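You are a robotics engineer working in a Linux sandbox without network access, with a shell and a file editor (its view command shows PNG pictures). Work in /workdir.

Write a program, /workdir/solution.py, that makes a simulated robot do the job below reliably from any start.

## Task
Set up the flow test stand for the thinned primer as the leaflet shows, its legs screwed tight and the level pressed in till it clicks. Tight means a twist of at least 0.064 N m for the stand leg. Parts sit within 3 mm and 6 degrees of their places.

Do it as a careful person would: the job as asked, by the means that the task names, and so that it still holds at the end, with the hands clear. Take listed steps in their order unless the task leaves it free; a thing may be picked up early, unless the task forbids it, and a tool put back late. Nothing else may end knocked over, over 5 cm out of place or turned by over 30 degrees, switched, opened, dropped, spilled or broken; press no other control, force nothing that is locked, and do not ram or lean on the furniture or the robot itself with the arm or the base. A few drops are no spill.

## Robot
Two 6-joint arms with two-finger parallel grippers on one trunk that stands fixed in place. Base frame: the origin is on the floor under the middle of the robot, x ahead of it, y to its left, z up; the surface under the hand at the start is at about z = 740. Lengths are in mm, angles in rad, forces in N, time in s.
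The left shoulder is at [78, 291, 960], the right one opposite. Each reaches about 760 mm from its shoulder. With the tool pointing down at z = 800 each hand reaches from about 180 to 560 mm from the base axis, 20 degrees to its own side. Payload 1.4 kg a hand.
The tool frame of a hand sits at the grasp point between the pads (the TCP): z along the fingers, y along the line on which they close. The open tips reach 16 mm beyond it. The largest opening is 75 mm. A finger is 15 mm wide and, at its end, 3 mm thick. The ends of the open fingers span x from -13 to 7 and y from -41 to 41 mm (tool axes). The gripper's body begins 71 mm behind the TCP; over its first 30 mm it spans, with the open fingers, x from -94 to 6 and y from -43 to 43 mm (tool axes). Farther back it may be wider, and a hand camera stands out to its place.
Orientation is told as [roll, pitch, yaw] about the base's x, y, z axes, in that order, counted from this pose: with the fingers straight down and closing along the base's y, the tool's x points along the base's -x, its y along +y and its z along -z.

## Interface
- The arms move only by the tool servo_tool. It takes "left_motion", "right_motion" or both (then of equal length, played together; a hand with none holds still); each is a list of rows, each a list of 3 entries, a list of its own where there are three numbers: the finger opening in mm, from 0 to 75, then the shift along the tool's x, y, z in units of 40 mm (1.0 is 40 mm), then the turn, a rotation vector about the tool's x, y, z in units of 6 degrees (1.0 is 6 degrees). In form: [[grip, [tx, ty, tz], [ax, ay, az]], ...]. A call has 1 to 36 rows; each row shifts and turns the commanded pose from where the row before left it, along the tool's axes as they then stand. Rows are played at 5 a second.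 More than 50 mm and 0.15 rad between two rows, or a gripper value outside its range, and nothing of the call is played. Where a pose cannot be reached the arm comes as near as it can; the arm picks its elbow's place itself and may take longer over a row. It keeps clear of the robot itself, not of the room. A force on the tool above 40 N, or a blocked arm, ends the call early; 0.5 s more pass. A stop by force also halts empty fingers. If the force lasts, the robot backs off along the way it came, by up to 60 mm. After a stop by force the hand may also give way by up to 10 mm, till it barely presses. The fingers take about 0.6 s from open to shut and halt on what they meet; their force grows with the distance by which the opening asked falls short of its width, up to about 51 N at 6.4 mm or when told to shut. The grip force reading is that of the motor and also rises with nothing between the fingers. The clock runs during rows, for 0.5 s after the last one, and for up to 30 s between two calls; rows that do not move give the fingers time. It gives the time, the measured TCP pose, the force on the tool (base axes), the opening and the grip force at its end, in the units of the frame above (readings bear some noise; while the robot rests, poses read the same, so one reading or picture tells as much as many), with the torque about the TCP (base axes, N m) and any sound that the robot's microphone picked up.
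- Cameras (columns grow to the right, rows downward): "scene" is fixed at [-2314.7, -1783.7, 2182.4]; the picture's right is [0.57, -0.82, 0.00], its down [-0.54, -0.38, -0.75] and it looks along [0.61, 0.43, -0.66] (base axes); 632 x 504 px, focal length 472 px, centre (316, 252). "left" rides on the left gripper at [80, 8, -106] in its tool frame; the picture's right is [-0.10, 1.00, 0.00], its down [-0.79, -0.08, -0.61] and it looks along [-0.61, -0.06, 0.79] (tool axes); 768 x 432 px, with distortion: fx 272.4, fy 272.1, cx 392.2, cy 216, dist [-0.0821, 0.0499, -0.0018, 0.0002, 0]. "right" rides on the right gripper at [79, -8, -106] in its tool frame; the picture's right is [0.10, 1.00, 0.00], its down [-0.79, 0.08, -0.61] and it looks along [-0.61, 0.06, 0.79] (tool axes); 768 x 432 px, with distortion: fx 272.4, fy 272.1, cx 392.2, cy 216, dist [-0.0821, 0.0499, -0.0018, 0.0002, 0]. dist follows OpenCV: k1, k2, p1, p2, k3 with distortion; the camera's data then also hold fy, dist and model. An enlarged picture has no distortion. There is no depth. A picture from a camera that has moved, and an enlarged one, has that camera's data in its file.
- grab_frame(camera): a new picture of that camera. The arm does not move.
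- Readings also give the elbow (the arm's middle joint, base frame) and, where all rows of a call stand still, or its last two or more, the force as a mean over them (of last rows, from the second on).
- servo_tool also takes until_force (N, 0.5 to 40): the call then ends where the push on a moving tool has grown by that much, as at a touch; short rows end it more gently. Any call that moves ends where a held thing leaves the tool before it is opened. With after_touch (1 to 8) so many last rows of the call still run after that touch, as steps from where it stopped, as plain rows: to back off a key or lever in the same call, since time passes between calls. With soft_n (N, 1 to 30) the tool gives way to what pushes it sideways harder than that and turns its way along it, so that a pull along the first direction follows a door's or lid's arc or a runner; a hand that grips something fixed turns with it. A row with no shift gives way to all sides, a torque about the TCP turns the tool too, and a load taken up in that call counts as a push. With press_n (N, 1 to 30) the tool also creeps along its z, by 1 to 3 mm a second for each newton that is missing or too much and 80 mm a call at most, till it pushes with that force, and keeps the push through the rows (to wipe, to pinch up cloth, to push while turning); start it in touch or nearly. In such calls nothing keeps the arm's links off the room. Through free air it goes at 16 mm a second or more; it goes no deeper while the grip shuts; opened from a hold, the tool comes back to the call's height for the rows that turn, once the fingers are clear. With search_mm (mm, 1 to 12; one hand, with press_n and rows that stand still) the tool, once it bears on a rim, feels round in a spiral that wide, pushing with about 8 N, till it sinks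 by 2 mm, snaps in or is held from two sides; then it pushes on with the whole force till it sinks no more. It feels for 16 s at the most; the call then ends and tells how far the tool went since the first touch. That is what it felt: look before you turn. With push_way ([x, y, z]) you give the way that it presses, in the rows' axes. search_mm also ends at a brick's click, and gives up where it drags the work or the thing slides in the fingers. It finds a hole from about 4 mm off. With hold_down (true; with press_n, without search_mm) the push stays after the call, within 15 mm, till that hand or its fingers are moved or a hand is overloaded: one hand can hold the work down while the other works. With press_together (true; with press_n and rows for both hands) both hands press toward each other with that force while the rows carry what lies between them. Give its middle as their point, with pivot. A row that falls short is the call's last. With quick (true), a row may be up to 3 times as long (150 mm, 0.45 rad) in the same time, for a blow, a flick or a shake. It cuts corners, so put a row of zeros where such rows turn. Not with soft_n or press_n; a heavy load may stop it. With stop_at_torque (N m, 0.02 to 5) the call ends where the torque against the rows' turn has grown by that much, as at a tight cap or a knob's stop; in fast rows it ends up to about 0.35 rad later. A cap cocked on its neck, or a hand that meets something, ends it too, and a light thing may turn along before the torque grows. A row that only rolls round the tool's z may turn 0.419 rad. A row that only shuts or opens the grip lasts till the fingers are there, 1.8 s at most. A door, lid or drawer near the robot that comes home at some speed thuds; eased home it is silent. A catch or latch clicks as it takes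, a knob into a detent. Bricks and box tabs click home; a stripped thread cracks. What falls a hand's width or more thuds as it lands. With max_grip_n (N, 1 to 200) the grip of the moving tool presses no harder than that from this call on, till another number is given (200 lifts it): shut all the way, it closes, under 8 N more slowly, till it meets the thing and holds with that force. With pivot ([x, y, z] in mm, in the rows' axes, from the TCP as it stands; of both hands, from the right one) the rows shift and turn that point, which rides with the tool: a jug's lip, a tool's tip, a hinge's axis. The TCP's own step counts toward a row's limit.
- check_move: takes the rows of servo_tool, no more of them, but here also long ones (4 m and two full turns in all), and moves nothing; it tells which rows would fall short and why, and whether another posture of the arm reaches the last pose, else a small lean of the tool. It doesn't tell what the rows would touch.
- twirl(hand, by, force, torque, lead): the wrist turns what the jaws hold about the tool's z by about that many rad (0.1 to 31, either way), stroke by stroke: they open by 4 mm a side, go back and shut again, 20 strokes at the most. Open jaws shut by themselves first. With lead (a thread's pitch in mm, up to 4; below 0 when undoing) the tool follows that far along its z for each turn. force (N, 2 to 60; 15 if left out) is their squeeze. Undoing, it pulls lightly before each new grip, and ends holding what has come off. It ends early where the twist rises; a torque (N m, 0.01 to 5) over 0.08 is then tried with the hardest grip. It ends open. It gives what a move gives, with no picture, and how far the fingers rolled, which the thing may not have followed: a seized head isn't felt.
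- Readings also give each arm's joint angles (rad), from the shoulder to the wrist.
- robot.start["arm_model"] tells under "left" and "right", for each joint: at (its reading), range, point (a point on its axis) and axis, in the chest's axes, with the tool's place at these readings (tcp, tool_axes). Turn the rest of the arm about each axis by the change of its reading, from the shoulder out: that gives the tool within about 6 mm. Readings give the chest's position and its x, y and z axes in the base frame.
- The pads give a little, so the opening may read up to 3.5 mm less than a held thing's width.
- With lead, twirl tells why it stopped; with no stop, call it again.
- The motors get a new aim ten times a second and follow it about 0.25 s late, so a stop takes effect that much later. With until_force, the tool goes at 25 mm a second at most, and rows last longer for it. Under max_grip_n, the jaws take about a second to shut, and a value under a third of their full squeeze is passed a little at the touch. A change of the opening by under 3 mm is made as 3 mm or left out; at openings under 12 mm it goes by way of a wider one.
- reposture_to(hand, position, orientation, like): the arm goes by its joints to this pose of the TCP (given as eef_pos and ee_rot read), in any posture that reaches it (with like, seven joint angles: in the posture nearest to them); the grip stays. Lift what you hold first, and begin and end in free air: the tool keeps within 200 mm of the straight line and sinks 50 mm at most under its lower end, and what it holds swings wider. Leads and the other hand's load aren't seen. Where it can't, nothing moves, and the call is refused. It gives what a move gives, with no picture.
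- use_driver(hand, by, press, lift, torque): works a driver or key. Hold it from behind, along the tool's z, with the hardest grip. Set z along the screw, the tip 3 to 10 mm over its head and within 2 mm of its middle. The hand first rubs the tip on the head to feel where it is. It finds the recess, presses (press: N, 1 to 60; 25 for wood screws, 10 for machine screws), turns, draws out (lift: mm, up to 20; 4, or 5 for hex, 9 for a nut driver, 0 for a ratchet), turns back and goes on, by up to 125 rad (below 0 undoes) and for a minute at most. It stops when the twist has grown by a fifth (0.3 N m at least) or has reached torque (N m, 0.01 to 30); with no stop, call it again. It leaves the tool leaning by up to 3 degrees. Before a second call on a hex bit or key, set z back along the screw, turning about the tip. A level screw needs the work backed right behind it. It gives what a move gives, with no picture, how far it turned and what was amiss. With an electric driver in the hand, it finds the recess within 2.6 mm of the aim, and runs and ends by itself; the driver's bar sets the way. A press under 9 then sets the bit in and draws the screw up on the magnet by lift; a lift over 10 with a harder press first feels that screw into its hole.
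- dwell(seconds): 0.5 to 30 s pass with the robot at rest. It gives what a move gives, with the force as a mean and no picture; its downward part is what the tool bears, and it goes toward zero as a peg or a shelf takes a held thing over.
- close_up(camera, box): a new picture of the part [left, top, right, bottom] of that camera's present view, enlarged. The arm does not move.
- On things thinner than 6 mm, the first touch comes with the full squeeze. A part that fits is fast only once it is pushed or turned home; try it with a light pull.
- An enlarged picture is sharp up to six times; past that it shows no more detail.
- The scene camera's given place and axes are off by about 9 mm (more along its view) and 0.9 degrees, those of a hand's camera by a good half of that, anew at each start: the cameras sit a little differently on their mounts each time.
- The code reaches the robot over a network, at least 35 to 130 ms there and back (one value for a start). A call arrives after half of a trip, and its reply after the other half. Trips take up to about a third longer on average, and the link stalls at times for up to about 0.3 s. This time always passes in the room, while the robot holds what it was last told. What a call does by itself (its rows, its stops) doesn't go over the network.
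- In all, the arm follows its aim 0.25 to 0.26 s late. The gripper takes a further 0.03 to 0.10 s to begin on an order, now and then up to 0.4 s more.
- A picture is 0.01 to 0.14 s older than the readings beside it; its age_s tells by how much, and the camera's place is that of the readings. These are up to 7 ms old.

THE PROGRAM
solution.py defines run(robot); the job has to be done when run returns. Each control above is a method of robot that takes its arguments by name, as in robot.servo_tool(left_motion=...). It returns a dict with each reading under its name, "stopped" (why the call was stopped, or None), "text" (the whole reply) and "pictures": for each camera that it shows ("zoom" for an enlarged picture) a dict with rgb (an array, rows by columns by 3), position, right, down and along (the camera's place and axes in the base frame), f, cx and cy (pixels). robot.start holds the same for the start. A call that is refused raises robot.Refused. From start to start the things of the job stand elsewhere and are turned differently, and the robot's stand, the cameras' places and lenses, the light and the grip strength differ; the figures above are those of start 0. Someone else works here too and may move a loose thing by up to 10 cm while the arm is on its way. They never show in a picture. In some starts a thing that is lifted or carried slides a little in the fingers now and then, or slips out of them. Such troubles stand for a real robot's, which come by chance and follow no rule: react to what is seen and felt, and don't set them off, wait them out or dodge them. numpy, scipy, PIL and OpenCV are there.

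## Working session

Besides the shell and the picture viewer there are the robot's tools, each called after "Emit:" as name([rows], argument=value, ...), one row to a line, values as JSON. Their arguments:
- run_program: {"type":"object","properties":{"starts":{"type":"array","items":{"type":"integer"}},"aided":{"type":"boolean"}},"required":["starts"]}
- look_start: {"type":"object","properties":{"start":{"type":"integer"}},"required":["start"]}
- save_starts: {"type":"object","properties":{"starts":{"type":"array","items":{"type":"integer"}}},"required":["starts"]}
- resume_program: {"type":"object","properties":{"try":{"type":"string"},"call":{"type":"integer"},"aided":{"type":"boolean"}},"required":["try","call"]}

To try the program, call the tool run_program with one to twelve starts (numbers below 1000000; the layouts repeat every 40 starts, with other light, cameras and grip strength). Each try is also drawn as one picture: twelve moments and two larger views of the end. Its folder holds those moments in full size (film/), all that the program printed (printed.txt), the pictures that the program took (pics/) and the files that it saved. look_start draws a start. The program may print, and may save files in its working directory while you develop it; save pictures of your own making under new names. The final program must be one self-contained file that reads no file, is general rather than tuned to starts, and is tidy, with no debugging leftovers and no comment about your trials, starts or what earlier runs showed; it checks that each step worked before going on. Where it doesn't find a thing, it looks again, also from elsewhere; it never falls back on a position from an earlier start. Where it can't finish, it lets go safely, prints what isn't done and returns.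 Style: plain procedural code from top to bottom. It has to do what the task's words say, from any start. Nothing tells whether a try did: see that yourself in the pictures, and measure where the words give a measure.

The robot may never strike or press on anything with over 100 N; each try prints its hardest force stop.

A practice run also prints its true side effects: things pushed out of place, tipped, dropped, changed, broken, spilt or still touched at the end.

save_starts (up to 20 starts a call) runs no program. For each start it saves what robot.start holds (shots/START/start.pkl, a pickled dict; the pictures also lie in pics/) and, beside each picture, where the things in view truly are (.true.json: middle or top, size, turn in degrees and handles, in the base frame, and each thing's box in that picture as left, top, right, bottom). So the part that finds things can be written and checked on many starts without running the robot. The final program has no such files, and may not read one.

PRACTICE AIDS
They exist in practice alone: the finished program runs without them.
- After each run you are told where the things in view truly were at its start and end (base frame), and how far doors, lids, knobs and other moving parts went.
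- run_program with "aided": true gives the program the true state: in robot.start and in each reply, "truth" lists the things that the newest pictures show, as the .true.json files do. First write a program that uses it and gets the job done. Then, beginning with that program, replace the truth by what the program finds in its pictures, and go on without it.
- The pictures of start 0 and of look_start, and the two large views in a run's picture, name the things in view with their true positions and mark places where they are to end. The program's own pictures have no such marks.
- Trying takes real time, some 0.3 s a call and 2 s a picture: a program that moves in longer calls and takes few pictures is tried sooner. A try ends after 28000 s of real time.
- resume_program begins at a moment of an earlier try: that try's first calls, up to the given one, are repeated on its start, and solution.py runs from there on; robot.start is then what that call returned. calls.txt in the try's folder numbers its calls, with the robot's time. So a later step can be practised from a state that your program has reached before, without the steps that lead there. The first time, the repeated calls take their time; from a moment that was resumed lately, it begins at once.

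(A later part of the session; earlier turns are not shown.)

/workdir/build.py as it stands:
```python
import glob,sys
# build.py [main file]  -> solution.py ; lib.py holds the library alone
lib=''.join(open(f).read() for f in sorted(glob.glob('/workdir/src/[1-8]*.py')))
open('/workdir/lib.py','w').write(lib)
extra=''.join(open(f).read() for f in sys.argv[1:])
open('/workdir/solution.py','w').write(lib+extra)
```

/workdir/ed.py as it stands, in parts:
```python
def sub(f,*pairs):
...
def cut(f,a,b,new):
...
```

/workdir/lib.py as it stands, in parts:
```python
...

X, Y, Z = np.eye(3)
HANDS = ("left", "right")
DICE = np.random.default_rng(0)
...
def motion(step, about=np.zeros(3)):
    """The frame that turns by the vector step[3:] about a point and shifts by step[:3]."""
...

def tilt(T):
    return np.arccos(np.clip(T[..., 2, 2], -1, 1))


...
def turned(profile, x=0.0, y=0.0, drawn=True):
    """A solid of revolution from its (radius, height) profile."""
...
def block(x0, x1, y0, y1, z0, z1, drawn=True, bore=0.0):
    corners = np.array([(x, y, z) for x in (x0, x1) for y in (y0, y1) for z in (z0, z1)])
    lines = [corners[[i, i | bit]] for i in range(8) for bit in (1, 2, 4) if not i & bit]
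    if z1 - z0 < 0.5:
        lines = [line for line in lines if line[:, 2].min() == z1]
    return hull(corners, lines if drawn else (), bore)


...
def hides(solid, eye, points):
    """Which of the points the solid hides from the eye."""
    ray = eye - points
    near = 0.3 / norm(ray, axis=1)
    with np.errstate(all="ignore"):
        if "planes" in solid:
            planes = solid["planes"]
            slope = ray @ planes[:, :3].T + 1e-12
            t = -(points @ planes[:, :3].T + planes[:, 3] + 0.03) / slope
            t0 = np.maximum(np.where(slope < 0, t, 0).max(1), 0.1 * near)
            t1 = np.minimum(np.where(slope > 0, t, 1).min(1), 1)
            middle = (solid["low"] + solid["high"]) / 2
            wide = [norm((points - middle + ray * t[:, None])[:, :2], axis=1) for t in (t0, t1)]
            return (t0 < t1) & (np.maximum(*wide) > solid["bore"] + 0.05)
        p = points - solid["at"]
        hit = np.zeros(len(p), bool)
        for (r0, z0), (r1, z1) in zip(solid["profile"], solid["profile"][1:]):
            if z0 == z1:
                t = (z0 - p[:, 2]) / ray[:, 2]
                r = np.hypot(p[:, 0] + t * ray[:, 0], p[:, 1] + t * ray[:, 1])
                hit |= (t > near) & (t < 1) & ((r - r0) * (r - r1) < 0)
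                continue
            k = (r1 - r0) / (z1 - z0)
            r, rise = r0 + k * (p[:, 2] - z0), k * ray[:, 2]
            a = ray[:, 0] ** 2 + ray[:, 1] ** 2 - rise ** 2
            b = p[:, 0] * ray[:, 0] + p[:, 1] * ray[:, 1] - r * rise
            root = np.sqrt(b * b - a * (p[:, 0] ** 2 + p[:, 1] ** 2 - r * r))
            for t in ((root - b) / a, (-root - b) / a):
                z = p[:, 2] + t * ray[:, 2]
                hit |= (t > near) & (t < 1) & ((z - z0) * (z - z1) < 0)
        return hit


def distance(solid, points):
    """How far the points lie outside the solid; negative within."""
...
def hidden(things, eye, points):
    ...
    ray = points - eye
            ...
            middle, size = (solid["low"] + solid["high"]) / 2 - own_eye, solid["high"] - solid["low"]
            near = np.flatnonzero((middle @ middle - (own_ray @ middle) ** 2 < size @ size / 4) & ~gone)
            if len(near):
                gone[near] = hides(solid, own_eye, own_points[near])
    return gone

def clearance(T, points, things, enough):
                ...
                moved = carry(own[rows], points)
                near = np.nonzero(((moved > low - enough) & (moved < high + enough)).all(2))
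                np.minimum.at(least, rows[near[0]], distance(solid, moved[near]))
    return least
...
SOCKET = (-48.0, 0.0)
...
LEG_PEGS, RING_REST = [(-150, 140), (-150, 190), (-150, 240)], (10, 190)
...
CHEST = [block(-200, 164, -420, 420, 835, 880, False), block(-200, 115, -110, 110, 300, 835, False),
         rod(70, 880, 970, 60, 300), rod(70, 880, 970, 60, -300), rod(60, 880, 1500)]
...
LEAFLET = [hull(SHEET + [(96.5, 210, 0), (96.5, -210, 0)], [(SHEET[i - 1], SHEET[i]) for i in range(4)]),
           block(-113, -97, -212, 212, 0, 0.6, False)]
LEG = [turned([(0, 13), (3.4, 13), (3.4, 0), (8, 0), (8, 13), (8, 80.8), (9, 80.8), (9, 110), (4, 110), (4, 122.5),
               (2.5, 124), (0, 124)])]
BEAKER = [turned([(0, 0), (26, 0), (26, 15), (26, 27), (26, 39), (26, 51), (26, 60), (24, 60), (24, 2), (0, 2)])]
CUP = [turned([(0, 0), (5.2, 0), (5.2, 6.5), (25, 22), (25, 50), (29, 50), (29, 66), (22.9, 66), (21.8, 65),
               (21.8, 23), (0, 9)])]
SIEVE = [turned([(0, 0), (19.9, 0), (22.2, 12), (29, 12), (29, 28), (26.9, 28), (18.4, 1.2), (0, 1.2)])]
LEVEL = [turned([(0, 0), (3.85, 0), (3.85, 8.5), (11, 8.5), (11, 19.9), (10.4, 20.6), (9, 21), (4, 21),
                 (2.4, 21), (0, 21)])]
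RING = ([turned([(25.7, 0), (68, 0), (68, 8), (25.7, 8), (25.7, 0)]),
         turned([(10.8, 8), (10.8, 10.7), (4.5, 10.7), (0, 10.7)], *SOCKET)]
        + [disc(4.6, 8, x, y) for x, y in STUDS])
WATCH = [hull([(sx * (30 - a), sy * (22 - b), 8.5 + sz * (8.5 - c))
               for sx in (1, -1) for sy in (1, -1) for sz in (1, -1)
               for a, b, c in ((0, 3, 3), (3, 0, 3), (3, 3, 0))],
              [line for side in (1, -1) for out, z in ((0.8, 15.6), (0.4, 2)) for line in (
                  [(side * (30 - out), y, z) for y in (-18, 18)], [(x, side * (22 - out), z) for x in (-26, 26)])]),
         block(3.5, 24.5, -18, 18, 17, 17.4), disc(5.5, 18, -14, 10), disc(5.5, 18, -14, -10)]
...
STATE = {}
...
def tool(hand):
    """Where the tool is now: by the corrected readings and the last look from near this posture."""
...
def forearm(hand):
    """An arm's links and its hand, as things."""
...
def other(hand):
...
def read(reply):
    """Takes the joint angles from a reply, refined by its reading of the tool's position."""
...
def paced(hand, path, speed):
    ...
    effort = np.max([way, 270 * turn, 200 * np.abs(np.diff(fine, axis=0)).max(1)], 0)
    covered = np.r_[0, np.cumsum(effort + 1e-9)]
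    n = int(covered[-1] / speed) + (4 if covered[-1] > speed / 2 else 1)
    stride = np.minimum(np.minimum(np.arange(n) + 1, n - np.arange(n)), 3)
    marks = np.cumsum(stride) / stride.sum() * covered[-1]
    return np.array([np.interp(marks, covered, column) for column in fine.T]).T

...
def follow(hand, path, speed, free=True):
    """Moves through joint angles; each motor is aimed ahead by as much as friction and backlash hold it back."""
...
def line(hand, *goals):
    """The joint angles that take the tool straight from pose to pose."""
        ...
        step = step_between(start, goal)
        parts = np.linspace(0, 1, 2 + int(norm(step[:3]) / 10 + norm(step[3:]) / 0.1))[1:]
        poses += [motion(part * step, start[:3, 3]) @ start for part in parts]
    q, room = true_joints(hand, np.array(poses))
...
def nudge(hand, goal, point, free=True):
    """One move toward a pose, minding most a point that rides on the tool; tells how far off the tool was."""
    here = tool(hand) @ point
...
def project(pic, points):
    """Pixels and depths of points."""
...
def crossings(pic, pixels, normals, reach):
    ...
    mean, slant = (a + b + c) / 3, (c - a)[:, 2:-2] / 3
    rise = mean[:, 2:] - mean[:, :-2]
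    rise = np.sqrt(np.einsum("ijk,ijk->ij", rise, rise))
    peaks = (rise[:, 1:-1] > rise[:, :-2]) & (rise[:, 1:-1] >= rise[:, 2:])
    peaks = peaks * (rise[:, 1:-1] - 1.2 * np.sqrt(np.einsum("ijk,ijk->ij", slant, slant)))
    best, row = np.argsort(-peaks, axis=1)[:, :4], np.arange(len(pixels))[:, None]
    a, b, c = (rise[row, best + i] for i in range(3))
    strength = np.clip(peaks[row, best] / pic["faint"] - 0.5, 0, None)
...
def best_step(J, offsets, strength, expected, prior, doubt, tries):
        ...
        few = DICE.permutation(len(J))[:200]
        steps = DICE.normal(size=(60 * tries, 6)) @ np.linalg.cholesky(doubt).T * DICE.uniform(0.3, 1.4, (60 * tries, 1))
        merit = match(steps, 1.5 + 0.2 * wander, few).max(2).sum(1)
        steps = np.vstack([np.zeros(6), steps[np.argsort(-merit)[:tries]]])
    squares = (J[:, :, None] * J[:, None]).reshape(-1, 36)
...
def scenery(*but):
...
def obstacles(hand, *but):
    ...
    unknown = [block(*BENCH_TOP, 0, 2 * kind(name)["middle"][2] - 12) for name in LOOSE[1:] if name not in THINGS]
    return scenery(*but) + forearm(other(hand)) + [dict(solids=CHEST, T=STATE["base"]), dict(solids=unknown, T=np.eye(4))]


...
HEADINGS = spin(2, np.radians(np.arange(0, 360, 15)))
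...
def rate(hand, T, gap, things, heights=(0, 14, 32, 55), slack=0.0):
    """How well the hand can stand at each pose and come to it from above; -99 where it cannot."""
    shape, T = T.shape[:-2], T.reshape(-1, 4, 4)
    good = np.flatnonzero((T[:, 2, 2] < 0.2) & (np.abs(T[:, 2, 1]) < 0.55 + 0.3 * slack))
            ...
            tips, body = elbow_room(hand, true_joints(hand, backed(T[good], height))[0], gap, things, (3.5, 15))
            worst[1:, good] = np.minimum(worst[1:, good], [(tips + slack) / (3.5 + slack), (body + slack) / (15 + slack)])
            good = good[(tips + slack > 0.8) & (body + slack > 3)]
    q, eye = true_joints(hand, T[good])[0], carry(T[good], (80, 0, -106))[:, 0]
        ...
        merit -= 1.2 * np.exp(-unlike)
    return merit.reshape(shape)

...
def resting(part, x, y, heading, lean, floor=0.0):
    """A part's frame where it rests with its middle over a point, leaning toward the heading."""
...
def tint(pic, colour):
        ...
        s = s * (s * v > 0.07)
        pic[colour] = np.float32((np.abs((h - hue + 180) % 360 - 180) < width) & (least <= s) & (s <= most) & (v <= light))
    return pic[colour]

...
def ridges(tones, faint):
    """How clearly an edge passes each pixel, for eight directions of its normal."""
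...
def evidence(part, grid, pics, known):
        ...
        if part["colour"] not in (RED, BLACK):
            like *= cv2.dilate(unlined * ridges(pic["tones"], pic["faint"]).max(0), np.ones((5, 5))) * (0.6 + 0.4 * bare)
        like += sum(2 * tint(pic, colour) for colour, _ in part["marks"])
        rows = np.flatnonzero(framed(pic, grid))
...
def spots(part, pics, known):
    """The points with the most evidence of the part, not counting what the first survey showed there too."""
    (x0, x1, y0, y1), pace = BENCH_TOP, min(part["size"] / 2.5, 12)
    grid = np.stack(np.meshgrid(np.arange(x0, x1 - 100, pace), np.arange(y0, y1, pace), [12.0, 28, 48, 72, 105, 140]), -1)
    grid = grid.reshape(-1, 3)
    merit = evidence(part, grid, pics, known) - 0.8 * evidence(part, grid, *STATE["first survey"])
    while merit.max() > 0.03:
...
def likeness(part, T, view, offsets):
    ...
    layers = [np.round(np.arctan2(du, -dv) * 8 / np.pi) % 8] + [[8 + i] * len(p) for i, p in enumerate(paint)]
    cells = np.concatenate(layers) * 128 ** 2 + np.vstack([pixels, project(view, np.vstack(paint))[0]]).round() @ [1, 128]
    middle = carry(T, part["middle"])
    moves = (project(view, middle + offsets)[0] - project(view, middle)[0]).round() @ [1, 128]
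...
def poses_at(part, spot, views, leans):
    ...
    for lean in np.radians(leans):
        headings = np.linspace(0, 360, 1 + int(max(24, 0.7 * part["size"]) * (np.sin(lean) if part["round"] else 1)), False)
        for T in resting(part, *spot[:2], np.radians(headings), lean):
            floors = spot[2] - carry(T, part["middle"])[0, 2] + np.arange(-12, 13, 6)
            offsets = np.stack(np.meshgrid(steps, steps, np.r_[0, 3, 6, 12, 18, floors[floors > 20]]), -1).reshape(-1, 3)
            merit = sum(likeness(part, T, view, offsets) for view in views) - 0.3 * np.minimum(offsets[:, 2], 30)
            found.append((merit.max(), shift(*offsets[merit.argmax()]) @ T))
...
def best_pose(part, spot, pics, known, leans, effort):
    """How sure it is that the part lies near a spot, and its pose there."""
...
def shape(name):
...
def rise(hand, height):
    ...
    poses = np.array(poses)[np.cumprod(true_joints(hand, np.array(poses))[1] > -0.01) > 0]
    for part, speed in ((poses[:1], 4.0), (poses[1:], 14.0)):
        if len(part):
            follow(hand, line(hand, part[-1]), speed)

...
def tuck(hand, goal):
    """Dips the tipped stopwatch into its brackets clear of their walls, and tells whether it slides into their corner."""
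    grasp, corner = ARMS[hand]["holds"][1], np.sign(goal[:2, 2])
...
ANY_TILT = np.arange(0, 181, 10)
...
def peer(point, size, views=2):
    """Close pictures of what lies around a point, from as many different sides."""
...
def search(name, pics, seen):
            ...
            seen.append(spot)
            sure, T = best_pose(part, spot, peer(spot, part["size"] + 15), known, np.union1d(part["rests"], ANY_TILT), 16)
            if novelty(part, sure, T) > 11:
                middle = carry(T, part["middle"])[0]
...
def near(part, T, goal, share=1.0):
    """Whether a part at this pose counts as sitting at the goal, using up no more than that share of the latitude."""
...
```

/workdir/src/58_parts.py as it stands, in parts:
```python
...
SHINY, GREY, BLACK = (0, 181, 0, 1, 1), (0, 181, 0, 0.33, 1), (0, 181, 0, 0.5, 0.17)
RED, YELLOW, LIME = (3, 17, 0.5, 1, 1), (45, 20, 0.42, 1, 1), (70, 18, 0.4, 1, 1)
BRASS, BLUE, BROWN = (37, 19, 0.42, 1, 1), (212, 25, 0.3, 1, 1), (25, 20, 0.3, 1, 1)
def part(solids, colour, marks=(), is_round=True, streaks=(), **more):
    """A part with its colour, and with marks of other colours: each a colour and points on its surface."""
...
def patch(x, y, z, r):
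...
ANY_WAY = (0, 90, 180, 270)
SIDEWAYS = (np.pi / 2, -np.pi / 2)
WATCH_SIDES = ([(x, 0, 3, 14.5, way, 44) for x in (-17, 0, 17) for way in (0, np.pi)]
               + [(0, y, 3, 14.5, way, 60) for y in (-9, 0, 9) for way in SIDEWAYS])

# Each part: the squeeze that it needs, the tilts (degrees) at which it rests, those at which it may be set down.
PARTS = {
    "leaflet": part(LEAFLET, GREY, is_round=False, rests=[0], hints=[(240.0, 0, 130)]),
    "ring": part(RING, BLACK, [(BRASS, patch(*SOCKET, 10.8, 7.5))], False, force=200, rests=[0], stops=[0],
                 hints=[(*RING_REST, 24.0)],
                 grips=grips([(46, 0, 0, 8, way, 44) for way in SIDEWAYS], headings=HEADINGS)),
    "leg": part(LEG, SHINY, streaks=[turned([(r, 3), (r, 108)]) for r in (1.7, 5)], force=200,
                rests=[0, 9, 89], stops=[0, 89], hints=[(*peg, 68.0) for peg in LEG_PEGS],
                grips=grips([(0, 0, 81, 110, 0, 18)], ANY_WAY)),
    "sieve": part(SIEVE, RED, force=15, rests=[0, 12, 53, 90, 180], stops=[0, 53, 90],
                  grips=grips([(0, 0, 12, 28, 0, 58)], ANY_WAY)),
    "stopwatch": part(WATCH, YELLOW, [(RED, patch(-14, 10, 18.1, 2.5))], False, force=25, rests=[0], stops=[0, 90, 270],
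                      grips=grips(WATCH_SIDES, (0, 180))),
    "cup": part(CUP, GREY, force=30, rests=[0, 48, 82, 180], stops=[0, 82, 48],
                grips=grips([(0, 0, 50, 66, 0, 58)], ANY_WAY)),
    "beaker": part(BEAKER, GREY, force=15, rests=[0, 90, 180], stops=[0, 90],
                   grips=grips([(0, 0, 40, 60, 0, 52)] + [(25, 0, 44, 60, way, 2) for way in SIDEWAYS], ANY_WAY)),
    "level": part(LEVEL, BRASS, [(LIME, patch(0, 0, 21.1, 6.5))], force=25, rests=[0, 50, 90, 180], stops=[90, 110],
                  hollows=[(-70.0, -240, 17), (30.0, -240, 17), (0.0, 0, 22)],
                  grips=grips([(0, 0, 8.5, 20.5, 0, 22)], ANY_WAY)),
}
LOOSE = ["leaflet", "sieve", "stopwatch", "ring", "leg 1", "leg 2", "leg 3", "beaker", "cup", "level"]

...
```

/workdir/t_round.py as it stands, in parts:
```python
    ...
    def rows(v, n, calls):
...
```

```bash
cd /workdir; python3 build.py; awk 'length>120 {print FILENAME":"FNR": "length}' src/*.py; python3 - <<'E'
import ast,re
src=open('/workdir/lib.py').read()
t=ast.parse(src)
names=[n.name for n in t.body if isinstance(n,(ast.FunctionDef,ast.ClassDef))]
for n in t.body:
    if isinstance(n,ast.Assign):
        for tg in n.targets:
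            for x in ast.walk(tg):
                if isinstance(x,ast.Name): names.append(x.id)
    if isinstance(n,(ast.Import,ast.ImportFrom)):
        names+= [(a.asname or a.name) for a in n.names]
used={}
for x in ast.walk(t):
    if isinstance(x,ast.Name) and isinstance(x.ctx,ast.Load): used[x.id]=used.get(x.id,0)+1
print('unused',[n for n in names if n not in used])
for f in ast.walk(t):
    if isinstance(f,ast.FunctionDef):
        loads={x.id for x in ast.walk(f) if isinstance(x,ast.Name) and isinstance(x.ctx,ast.Load)}
        st={x.id for x in ast.walk(f) if isinstance(x,ast.Name) and isinstance(x.ctx,ast.Store)}
        a=[x.arg for x in f.args.args if x.arg not in loads]
        b=[x for x in st if x not in loads and x!='_']
        sh=[x for x in st|{x.arg for x in f.args.args} if x in names]
        if a or b or sh: print(f.name,'args',a,'locals',b,'shadow',sh)
E
```

```text
src/50_seeing.py:110: 121
src/55_planning.py:15: 122
src/55_planning.py:159: 122
src/60_finding.py:12: 123
src/60_finding.py:90: 121
src/60_finding.py:103: 122
src/60_finding.py:156: 122
src/60_finding.py:173: 124
src/60_finding.py:176: 121
src/70_handling.py:180: 122
src/72_looking.py:103: 122
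unused ['run', 'X', 'Y']
block args [] locals [] shadow ['line']
hides args [] locals [] shadow ['near', 'rise']
hidden args [] locals [] shadow ['near']
clearance args [] locals [] shadow ['near']
paced args [] locals [] shadow ['covered']
line args [] locals [] shadow ['part']
crossings args [] locals [] shadow ['rise']
fit_part args [] locals [] shadow ['part']
rolled_grips args [] locals [] shadow ['part']
low_grips args [] locals [] shadow ['part']
rate args [] locals [] shadow ['shape']
turns_of args [] locals [] shadow ['part']
chances args [] locals [] shadow ['part']
any_grip args [] locals [] shadow ['part']
resting args [] locals [] shadow ['part']
stop_tilts args [] locals [] shadow ['part']
free_spots args [] locals [] shadow ['spots']
free_poses args [] locals [] shadow ['part']
next_move args [] locals [] shadow ['part']
evidence args [] locals [] shadow ['part']
spots args [] locals [] shadow ['part']
aimed args [] locals [] shadow ['part']
likeness args [] locals [] shadow ['part']
views_of args [] locals [] shadow ['part']
poses_at args [] locals [] shadow ['part']
settled args [] locals [] shadow ['part']
proof args [] locals [] shadow ['part']
best_pose args [] locals [] shadow ['part']
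refit_held args [] locals [] shadow ['part']
rise args [] locals [] shadow ['part']
take args [] locals [] shadow ['part']
leave args [] locals [] shadow ['part']
lay_down args [] locals [] shadow ['spots', 'part']
novelty args [] locals [] shadow ['part']
search args [] locals [] shadow ['part']
confirm args [] locals [] shadow ['part']
reconsider args [] locals [] shadow ['part']
find_all args [] locals [] shadow ['part']
near args [] locals [] shadow ['part']
advance args [] locals [] shadow ['part']
```

```bash
cd /workdir; cat ed.py; cat t_common.py | head -150; grep -n "part(" src/*.py | grep -v "fit_part" | cut -c1-100; grep -n "\bspots(" src/*.py; grep -n "covered(" src/*.py
```

```text
def sub(f,*pairs):
    f=f if '/' in f or f.startswith('t_') else '/workdir/src/'+f+('' if f.endswith('.py') else '.py')
    s=open(f).read()
    for a,b in zip(pairs[::2],pairs[1::2]):
        assert a in s,(f,a)
        s=s.replace(a,b)
    open(f,'w').write(s)
def cut(f,a,b,new):
    f=f if '/' in f or f.startswith('t_') else '/workdir/src/'+f+('' if f.endswith('.py') else '.py')
    s=open(f).read(); i=s.index(a); j=s.index(b,i) if b else len(s)
    open(f,'w').write(s[:i]+new+s[j:])


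import pickle, time, os
np.set_printoptions(precision=2, suppress=True, linewidth=200)
DEPTH, CALLS, SHOWN, TW = [0], [0], [0], []
def note(*a):
    with open("log.txt", "a") as f:
        f.write(" " * DEPTH[0] + " ".join(" ".join(("%.2f" % x if isinstance(x, (float, np.floating)) else str(x)).split()) for x in a) + "\n")
def when(): return "c%d t%d" % (CALLS[0], STATE["reply"]["time"])
def deg(step): return step * [1, 1, 1, 57.3, 57.3, 57.3]
def desc(T):
    h = np.arctan2(-T[0, 1], T[1, 1]); M = spin(2, -h) @ T
    return "p%d h%d" % (np.degrees(np.arctan2(M[0, 2], -M[2, 2])), np.degrees(h))
def where(T): return "(%.1f %.1f %.1f t%.0f h%.0f)" % (*T[:3, 3], np.degrees(tilt(T)), np.degrees(np.arctan2(T[1, 0], T[0, 0])))
def overlay(pic,things,col=(0,255,0),im=None,gamma=.7):
    a=(255*(pic['rgb']/255)**gamma).astype(np.uint8) if im is None else im
    E=edges(things,pic,list(THINGS.values())+in_the_way(pic),5.0)
    for u in project(pic,E[:,:3])[0]: cv2.circle(a,tuple(np.round(u*16).astype(int)),9,col,-1,cv2.LINE_AA,4)
    return a
def show(pics, tag=""):
    for pic in pics:
        a = np.ascontiguousarray(overlay(pic, list(THINGS.values()))[::-1, ::-1, ::-1])
        cv2.putText(a, "%d %s" % (SHOWN[0], tag), (5, 20), 0, .6, (0, 0, 255), 2)
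        cv2.imwrite("o%03d.jpg" % SHOWN[0], a)
        pickle.dump((tag, {k: v for k, v in pic.items() if isinstance(k, str) and k not in ("tones", "plain")}, {n: t["T"].copy() for n, t in THINGS.items()}, ARMS[pic["hand"]]["lens"]), open("shown%03d.pkl" % SHOWN[0], "wb"))
        SHOWN[0] += 1
def checkpoint(tag=""):
    slim = {n: {k: v for k, v in t.items() if k not in ("grips",)} for n, t in THINGS.items()}
    pickle.dump((dict({k: v for k, v in STATE.items() if k not in ("robot", "reply", "first survey")}, calls=CALLS[0]), ARMS, slim), open("cp_%d.pkl" % CALLS[0], "wb"))
    if STATE["first survey"][0] and not os.path.exists("first.pkl"):
        pics, known = STATE["first survey"]
        pickle.dump(([{k: v for k, v in pic.items() if isinstance(k, str) and k not in ("tones", "plain")} for pic in pics], [{k: v for k, v in t.items() if k != "grips"} for t in known]), open("first.pkl", "wb"))
    note("== checkpoint", tag, when())
def resume(robot, path):
    wake(robot)
    st, ar, th = pickle.load(open("/workdir/runs/" + path, "rb"))
    CALLS[0] = st.get("calls", 0)
    STATE.update(st); ARMS.update(ar); THINGS.update(th)
    for n, t in THINGS.items():
        if n.split()[0] in PARTS and "skin" in t: t.update(PARTS[n.split()[0]])
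    first = "/workdir/runs/" + path.split("/")[0] + "/first.pkl"
    if os.path.exists(first):
        STATE["first survey"] = pickle.load(open(first, "rb"))
        for pic in STATE["first survey"][0]: pic["tones"] = cv2.GaussianBlur(np.sqrt(pic["rgb"].astype(np.float32) + 4), (0, 0), 0.8)
    read(robot.start)
def feel(hand):
    r = STATE["reply"]
    return "F %s M %s lean %s gap %.1f %.0fN" % (np.array(r[hand + "_contact_force"]), np.array(r[hand + "_moment"]), ((ARMS[hand]["aim"] - ARMS[hand]["q"]) * 1000).round(), ARMS[hand]["gap"], r[hand + "_grip_force"])
class Counted:
    def __init__(self, robot): self.robot = robot; self.start = robot.start; self.Refused = robot.Refused
    def __getattr__(self, name):
        def call(**k):
            CALLS[0] += 1
            r = getattr(self.robot, name)(**k)
            if "heard:" in r.get("text", ""): note("SOUND", r["text"].partition("heard:")[2][:60], r.get("heard"), "c%d" % CALLS[0])
            return r
        return call
_wake = wake
def wake(robot):
    CALLS[0] = SHOWN[0] = DEPTH[0] = 0
    _wake(Counted(robot))
def trace(fname, before=None, after=None):
    inner = globals().get(fname)
    if inner is None: return
    def outer(*a, **k):
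        kept = before(*a, **k) if before else None
        DEPTH[0] += 1
        try:
            r = inner(*a, **k)
        except Trouble as why:
            DEPTH[0] -= 1
            if not getattr(why, "told", 0): note("TROUBLE in", fname, why, when(), np.array(TW) if TW else ""); why.told = 1
            raise
        DEPTH[0] -= 1
        if after: after(r, kept, *a, **k)
        return r
    globals()[fname] = outer
def _inspect_after(pics, T0, name, *a, **k):
    T = THINGS[name]["T"]
    note("inspect", name, np.array(QUAL[-2:]), where(T), "moved", deg(step_between(T0, T)).round(1), "pic", SHOWN[0])
    show(pics[:1], name)
QUAL = []
def _refit_after(r, k, name, pics, *a, **kw):
    QUAL.append(r)
    if r < 0.27:
        note("poor fit", name, r, where(THINGS[name]["T"]), "pic", SHOWN[0]); show(pics[:1], "poor " + name)
trace("refit", None, _refit_after)
trace("inspect", lambda name, *a, **k: THINGS[name]["T"].copy(), _inspect_after)
trace("set_grip", None, lambda r, k, hand, gap, force=None: force and DEPTH[0] and THINGS.get("level", {}).get("placed") and note("grip", force, feel(hand), when()))
def _bear_after(r, k, hand, force):
    note("bear", force, (tool(hand) @ FINGERTIP)[:3, 3], feel(hand), when())
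trace("bear_down", None, _bear_after)
trace("touch_down", None, lambda r, k, hand, pose: note("touch", hand, desc(pose), (tool(hand) @ FINGERTIP)[:3, 3], feel(hand), when()))
def _held_after(r, g0, hand, pics, *a):
    name, g = ARMS[hand]["holds"]
    note("held", name, r, "moved", deg(step_between(g0, g)).round(1), where(THINGS[name]["T"]), "pic", SHOWN[0])
    show(pics[:1], "held " + name)
trace("refit_held", lambda hand, *a: ARMS[hand]["holds"][1], _held_after)
trace("take", lambda name, move: note("take", name, move["hand"], move["width"], desc(THINGS[name]["T"] @ move["grip"]), "grip at", move["grip"][:3, 3].round(), "final" if move.get("final") else "VIA", when()), lambda r, k, name, move: note(" took", feel(move["hand"])))
trace("facing", None, lambda r, k, hand, goal: note("put", where(r), desc(r @ inv(ARMS[hand]["holds"][1])), when()))
trace("sink", lambda hand, goal, *a: CALLS[0], lambda r, c, hand, goal, *a: note("sink", r, "in", CALLS[0] - c, deg(step_between(goal, tool(hand) @ ARMS[hand]["holds"][1])).round(1), feel(hand)))
trace("twist", None, lambda r, k, *a: TW.append(r))
trace("screw_tight", lambda *a: TW.clear(), lambda *a: (note("twists", np.array(TW), when()), TW.clear()))
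trace("tuck", None, lambda r, k, hand, goal: note("tuck", r, np.sign(goal[:2, 2]).astype(int), desc(tool(hand)), deg(step_between(goal, tool(hand) @ ARMS[hand]["holds"][1])).round(1), feel(hand)))
trace("back_out", lambda hand: tool(hand), lambda r, T, hand: note("back_out", hand, deg(step_between(T, tool(hand))).round(), leeway(hand, ARMS[hand]["q"][None], obstacles(hand))[0]))
trace("confirm", None, lambda r, k, name, pics: name in THINGS or note("gone:", name))
def _survey_after(pics, k, *a):
    SURVEY[:] = pics
    if "level" in THINGS or "ring" in THINGS:
        pickle.dump(([{k: v for k, v in pic.items() if isinstance(k, str) and k not in ("tones", "plain")} for pic in pics], {n: (t["T"].copy(), t.get("fixed"), t.get("placed")) for n, t in THINGS.items()}, {h: ARMS[h]["lens"] for h in HANDS}), open("survey_%d.pkl" % CALLS[0], "wb"))
SURVEY = []
trace("survey", None, _survey_after)
trace("search", lambda *a: time.process_time(), lambda T, t, name, *a: note("search", name, None if T is None else where(T), "%.0fs" % (time.process_time() - t)))
trace("peer", lambda p, *a: note("peer", p.round(), when()), lambda pics, *a: show(pics, "peer"))
trace("find_all", lambda: note("find_all", when()), lambda *a: (show(SURVEY[:2], "survey"), note("placed:", [n for n, t in THINGS.items() if t.get("placed")]), checkpoint("found")))
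trace("advance", None, lambda *a: checkpoint(undone()[0][0] if undone() else "end"))
for _f in ("fetch", "free_hands", "review", "find_bearings", "lay_down", "press_level"):
    trace(_f, lambda *a, _f=_f: note(_f, *a, when()))
for _f in ("travel", "put", "leave", "bring"):
    trace(_f)
trace("lose", lambda hand: note("lose", hand, ARMS[hand]["gap"]))
SURE = []
trace("proof", None, lambda r, k, *a: SURE.append(r[0]))
trace("reconsider", lambda name: (SURE.clear(), THINGS[name]["T"], time.process_time()), lambda r, k, name: note("reconsider", name, where(k[1]), "->", where(THINGS[name]["T"]), "own", SURE[0], "rival", max(SURE[1:] + [0.0]), "%.0fs" % (time.process_time() - k[2])))
src/58_parts.py:11:def part(solids, colour, marks=(), is_round=True, streaks=(), **more):
src/58_parts.py:30:    "leaflet": part(LEAFLET, GREY, is_round=False, rests=[0], hints=[(240.0, 0, 1
src/58_parts.py:31:    "ring": part(RING, BLACK, [(BRASS, patch(*SOCKET, 10.8, 7.5))], False, force=
src/58_parts.py:34:    "leg": part(LEG, SHINY, streaks=[turned([(r, 3), (r, 108)]) for r in (1.7, 5)
src/58_parts.py:37:    "sieve": part(SIEVE, RED, force=15, rests=[0, 12, 53, 90, 180], stops=[0, 53,
src/58_parts.py:39:    "stopwatch": part(WATCH, YELLOW, [(RED, patch(-14, 10, 18.1, 2.5))], False, f
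src/58_parts.py:41:    "cup": part(CUP, GREY, force=30, rests=[0, 48, 82, 180], stops=[0, 82, 48],
src/58_parts.py:43:    "beaker": part(BEAKER, GREY, force=15, rests=[0, 90, 180], stops=[0, 90],
src/58_parts.py:45:    "level": part(LEVEL, BRASS, [(LIME, patch(0, 0, 21.1, 6.5))], force=25, rests
src/60_finding.py:100:def spots(part, pics, known):
src/72_looking.py:87:    for spot in chain(hints, islice(spots(part, pics, known), 20)):
src/60_finding.py:63:def covered(pic, things):
src/60_finding.py:75:        pic["plain"] = 1 - covered(pic, boards), np.ones(pic["size"][::-1], np.float32)
src/60_finding.py:87:        clear = unlined * (1 - covered(pic, [thing for thing in known if "board" not in thing] + robot))
```

```bash
cd /workdir; cp -r src src_v63; python3 - <<'E'
from ed import *
import re
# shadowed names
sub('10_geometry','X, Y, Z = np.eye(3)','Z = np.array([0.0, 0, 1])')
sub('10_geometry','lines = [line for line in lines if line[:, 2].min() == z1]','lines = [ends for ends in lines if ends[:, 2].min() == z1]')
sub('10_geometry','near = 0.3 / norm(ray, axis=1)','margin = 0.3 / norm(ray, axis=1)','0.1 * near)','0.1 * margin)','(t > near)','(t > margin)',
    'r, rise = r0 + k * (p[:, 2] - z0), k * ray[:, 2]','r, flare = r0 + k * (p[:, 2] - z0), k * ray[:, 2]','- rise ** 2','- flare ** 2','- r * rise','- r * flare')
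sub('10_geometry','''near = np.flatnonzero((middle @ middle - (own_ray @ middle) ** 2 < size @ size / 4) & ~gone)
            if len(near):
                gone[near] = hides(solid, own_eye, own_points[near])''','''rows = np.flatnonzero((middle @ middle - (own_ray @ middle) ** 2 < size @ size / 4) & ~gone)
            if len(rows):
                gone[rows] = hides(solid, own_eye, own_points[rows])''',
'''near = np.nonzero(((moved > low - enough) & (moved < high + enough)).all(2))
                np.minimum.at(least, rows[near[0]], distance(solid, moved[near]))''','''close = np.nonzero(((moved > low - enough) & (moved < high + enough)).all(2))
                np.minimum.at(least, rows[close[0]], distance(solid, moved[close]))''')
sub('20_drawings','[line for side in (1, -1) for out, z in ((0.8, 15.6), (0.4, 2)) for line in (','[ends for side in (1, -1) for out, z in ((0.8, 15.6), (0.4, 2)) for ends in (')
s=open('src/58_parts.py').read()
s=s.replace('def part(','def drawing(').replace(': part(',': drawing(')
open('src/58_parts.py','w').write(s)
cut('58_parts','PARTS = {','LOOSE =','''PARTS = {
    "leaflet": drawing(LEAFLET, GREY, is_round=False, rests=[0], hints=[(240.0, 0, 130)]),
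    "ring": drawing(RING, BLACK, [(BRASS, patch(*SOCKET, 10.8, 7.5))], False, force=200, rests=[0], stops=[0],
                    hints=[(*RING_REST, 24.0)],
                    grips=grips([(46, 0, 0, 8, way, 44) for way in SIDEWAYS], headings=HEADINGS)),
    "leg": drawing(LEG, SHINY, streaks=[turned([(r, 3), (r, 108)]) for r in (1.7, 5)], force=200,
                   rests=[0, 9, 89], stops=[0, 89], hints=[(*peg, 68.0) for peg in LEG_PEGS],
                   grips=grips([(0, 0, 81, 110, 0, 18)], ANY_WAY)),
    "sieve": drawing(SIEVE, RED, force=15, rests=[0, 12, 53, 90, 180], stops=[0, 53, 90],
                     grips=grips([(0, 0, 12, 28, 0, 58)], ANY_WAY)),
    "stopwatch": drawing(WATCH, YELLOW, [(RED, patch(-14, 10, 18.1, 2.5))], False, force=25,
                         rests=[0], stops=[0, 90, 270], grips=grips(WATCH_SIDES, (0, 180))),
    "cup": drawing(CUP, GREY, force=30, rests=[0, 48, 82, 180], stops=[0, 82, 48],
                   grips=grips([(0, 0, 50, 66, 0, 58)], ANY_WAY)),
    "beaker": drawing(BEAKER, GREY, force=15, rests=[0, 90, 180], stops=[0, 90],
                      grips=grips([(0, 0, 40, 60, 0, 52)] + [(25, 0, 44, 60, way, 2) for way in SIDEWAYS], ANY_WAY)),
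    "level": drawing(LEVEL, BRASS, [(LIME, patch(0, 0, 21.1, 6.5))], force=25, rests=[0, 50, 90, 180], stops=[90, 110],
                     hollows=[(-70.0, -240, 17), (30.0, -240, 17), (0.0, 0, 22)],
                     grips=grips([(0, 0, 8.5, 20.5, 0, 22)], ANY_WAY)),
}
''')
sub('58_parts','# Each part: the squeeze that it needs, the tilts (degrees) at which it rests, those at which it may be set down.',
'''# Each part: the squeeze that it needs, the tilts (degrees) at which it rests, and those at which it may be set down.
# The hints are its seats on the fixed boards, and the hollows are seats of others that may hide it.''')
sub('60_finding','def spots(','def likely_spots(')
sub('72_looking','islice(spots(','islice(likely_spots(')
sub('40_driving','covered = np.r_','spent = np.r_','covered[-1]','spent[-1]','marks, covered,','marks, spent,')
sub('40_driving','''parts = np.linspace(0, 1, 2 + int(norm(step[:3]) / 10 + norm(step[3:]) / 0.1))[1:]
        poses += [motion(part * step, start[:3, 3]) @ start for part in parts]''','''shares = np.linspace(0, 1, 2 + int(norm(step[:3]) / 10 + norm(step[3:]) / 0.1))[1:]
        poses += [motion(share * step, start[:3, 3]) @ start for share in shares]''')
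sub('40_driving','minding most a point that rides on the tool; tells how far off the tool was.','minding most a point that rides on the tool.')
sub('50_seeing','''    rise = mean[:, 2:] - mean[:, :-2]
    rise = np.sqrt(np.einsum("ijk,ijk->ij", rise, rise))
    peaks = (rise[:, 1:-1] > rise[:, :-2]) & (rise[:, 1:-1] >= rise[:, 2:])
    peaks = peaks * (rise[:, 1:-1] -''','''    jump = mean[:, 2:] - mean[:, :-2]
    jump = np.sqrt(np.einsum("ijk,ijk->ij", jump, jump))
    peaks = (jump[:, 1:-1] > jump[:, :-2]) & (jump[:, 1:-1] >= jump[:, 2:])
    peaks = peaks * (jump[:, 1:-1] -''','(rise[row, best + i]','(jump[row, best + i]')
sub('50_seeing','''        steps = DICE.normal(size=(60 * tries, 6)) @ np.linalg.cholesky(doubt).T * DICE.uniform(0.3, 1.4, (60 * tries, 1))
''','''        steps = DICE.normal(size=(60 * tries, 6)) @ np.linalg.cholesky(doubt).T
        steps *= DICE.uniform(0.3, 1.4, (len(steps), 1))
''')
sub('55_planning','''    return scenery(*but) + forearm(other(hand)) + [dict(solids=CHEST, T=STATE["base"]), dict(solids=unknown, T=np.eye(4))]
''','''    robot = forearm(other(hand)) + [dict(solids=CHEST, T=STATE["base"])]
    return scenery(*but) + robot + [dict(solids=unknown, T=np.eye(4))]
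''','''    shape, T = T.shape[:-2], T.reshape(-1, 4, 4)''','''    layout, T = T.shape[:-2], T.reshape(-1, 4, 4)''','merit.reshape(shape)','merit.reshape(layout)',
'''            worst[1:, good] = np.minimum(worst[1:, good], [(tips + slack) / (3.5 + slack), (body + slack) / (15 + slack)])
''','''            shares = [(tips + slack) / (3.5 + slack), (body + slack) / (15 + slack)]
            worst[1:, good] = np.minimum(worst[1:, good], shares)
''')
sub('60_finding','''        pic[colour] = np.float32((np.abs((h - hue + 180) % 360 - 180) < width) & (least <= s) & (s <= most) & (v <= light))
''','''        off_hue = np.abs((h - hue + 180) % 360 - 180)
        pic[colour] = np.float32((off_hue < width) & (least <= s) & (s <= most) & (v <= light))
''','''            like *= cv2.dilate(unlined * ridges(pic["tones"], pic["faint"]).max(0), np.ones((5, 5))) * (0.6 + 0.4 * bare)
''','''            edgy = cv2.dilate(unlined * ridges(pic["tones"], pic["faint"]).max(0), np.ones((5, 5)))
            like *= edgy * (0.6 + 0.4 * bare)
''','''    grid = np.stack(np.meshgrid(np.arange(x0, x1 - 100, pace), np.arange(y0, y1, pace), [12.0, 28, 48, 72, 105, 140]), -1)
    grid = grid.reshape(-1, 3)
''','''    grid = lattice(np.arange(x0, x1 - 100, pace), np.arange(y0, y1, pace), [12.0, 28, 48, 72, 105, 140])
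''','''    cells = np.concatenate(layers) * 128 ** 2 + np.vstack([pixels, project(view, np.vstack(paint))[0]]).round() @ [1, 128]
''','''    pixels = np.vstack([pixels, project(view, np.vstack(paint))[0]])
    cells = np.concatenate(layers) * 128 ** 2 + pixels.round() @ [1, 128]
''','''        headings = np.linspace(0, 360, 1 + int(max(24, 0.7 * part["size"]) * (np.sin(lean) if part["round"] else 1)), False)
        for T in resting(part, *spot[:2], np.radians(headings), lean):
''','''        count = 1 + int(max(24, 0.7 * part["size"]) * (np.sin(lean) if part["round"] else 1))
        for T in resting(part, *spot[:2], np.linspace(0, 2 * np.pi, count, endpoint=False), lean):
''','''            offsets = np.stack(np.meshgrid(steps, steps, np.r_[0, 3, 6, 12, 18, floors[floors > 20]]), -1).reshape(-1, 3)
''','''            offsets = lattice(steps, steps, np.r_[0, 3, 6, 12, 18, floors[floors > 20]])
''')
sub('10_geometry','''def tilt(T):''','''def lattice(x, y, z):
    return np.stack(np.meshgrid(x, y, z), -1).reshape(-1, 3)


def tilt(T):''')
sub('70_handling','"""Dips the tipped stopwatch into its brackets clear of their walls, and tells whether it slides into their corner."""','"""Dips the tipped stopwatch into its brackets clear of the walls, and tells whether it slides into the corner."""',
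'''    for part, speed in ((poses[:1], 4.0), (poses[1:], 14.0)):
        if len(part):
            follow(hand, line(hand, part[-1]), speed)''','''    for stretch, speed in ((poses[:1], 4.0), (poses[1:], 14.0)):
        if len(stretch):
            follow(hand, line(hand, stretch[-1]), speed)''')
sub('72_looking','''            sure, T = best_pose(part, spot, peer(spot, part["size"] + 15), known, np.union1d(part["rests"], ANY_TILT), 16)
''','''            close = peer(spot, part["size"] + 15)
            sure, T = best_pose(part, spot, close, known, np.union1d(part["rests"], ANY_TILT), 16)
''')
E
grep -n "\bX\b\|\bY\b" src/*.py; grep -n "^\(from\|import\)" t_*.py | head -3; python3 build.py t_common.py t_quit.py; cat t_quit.py; awk 'length>120 {print FILENAME":"FNR": "length}' src/*.py; time python3 -c "import solution"
```

```text
t_b.py:2:import copy
t_common.py:3:import pickle, time, os
t_survey.py:3:import pickle, time

_find_all = find_all
def find_all():
    try: _find_all()
    except Impasse:
        raise STATE["robot"].Refused("given up")
real	0m2.177s
user	0m2.206s
sys	0m0.064s
```

```bash
cd /workdir; python3 build.py t_common.py
```

```text
(no output)
```

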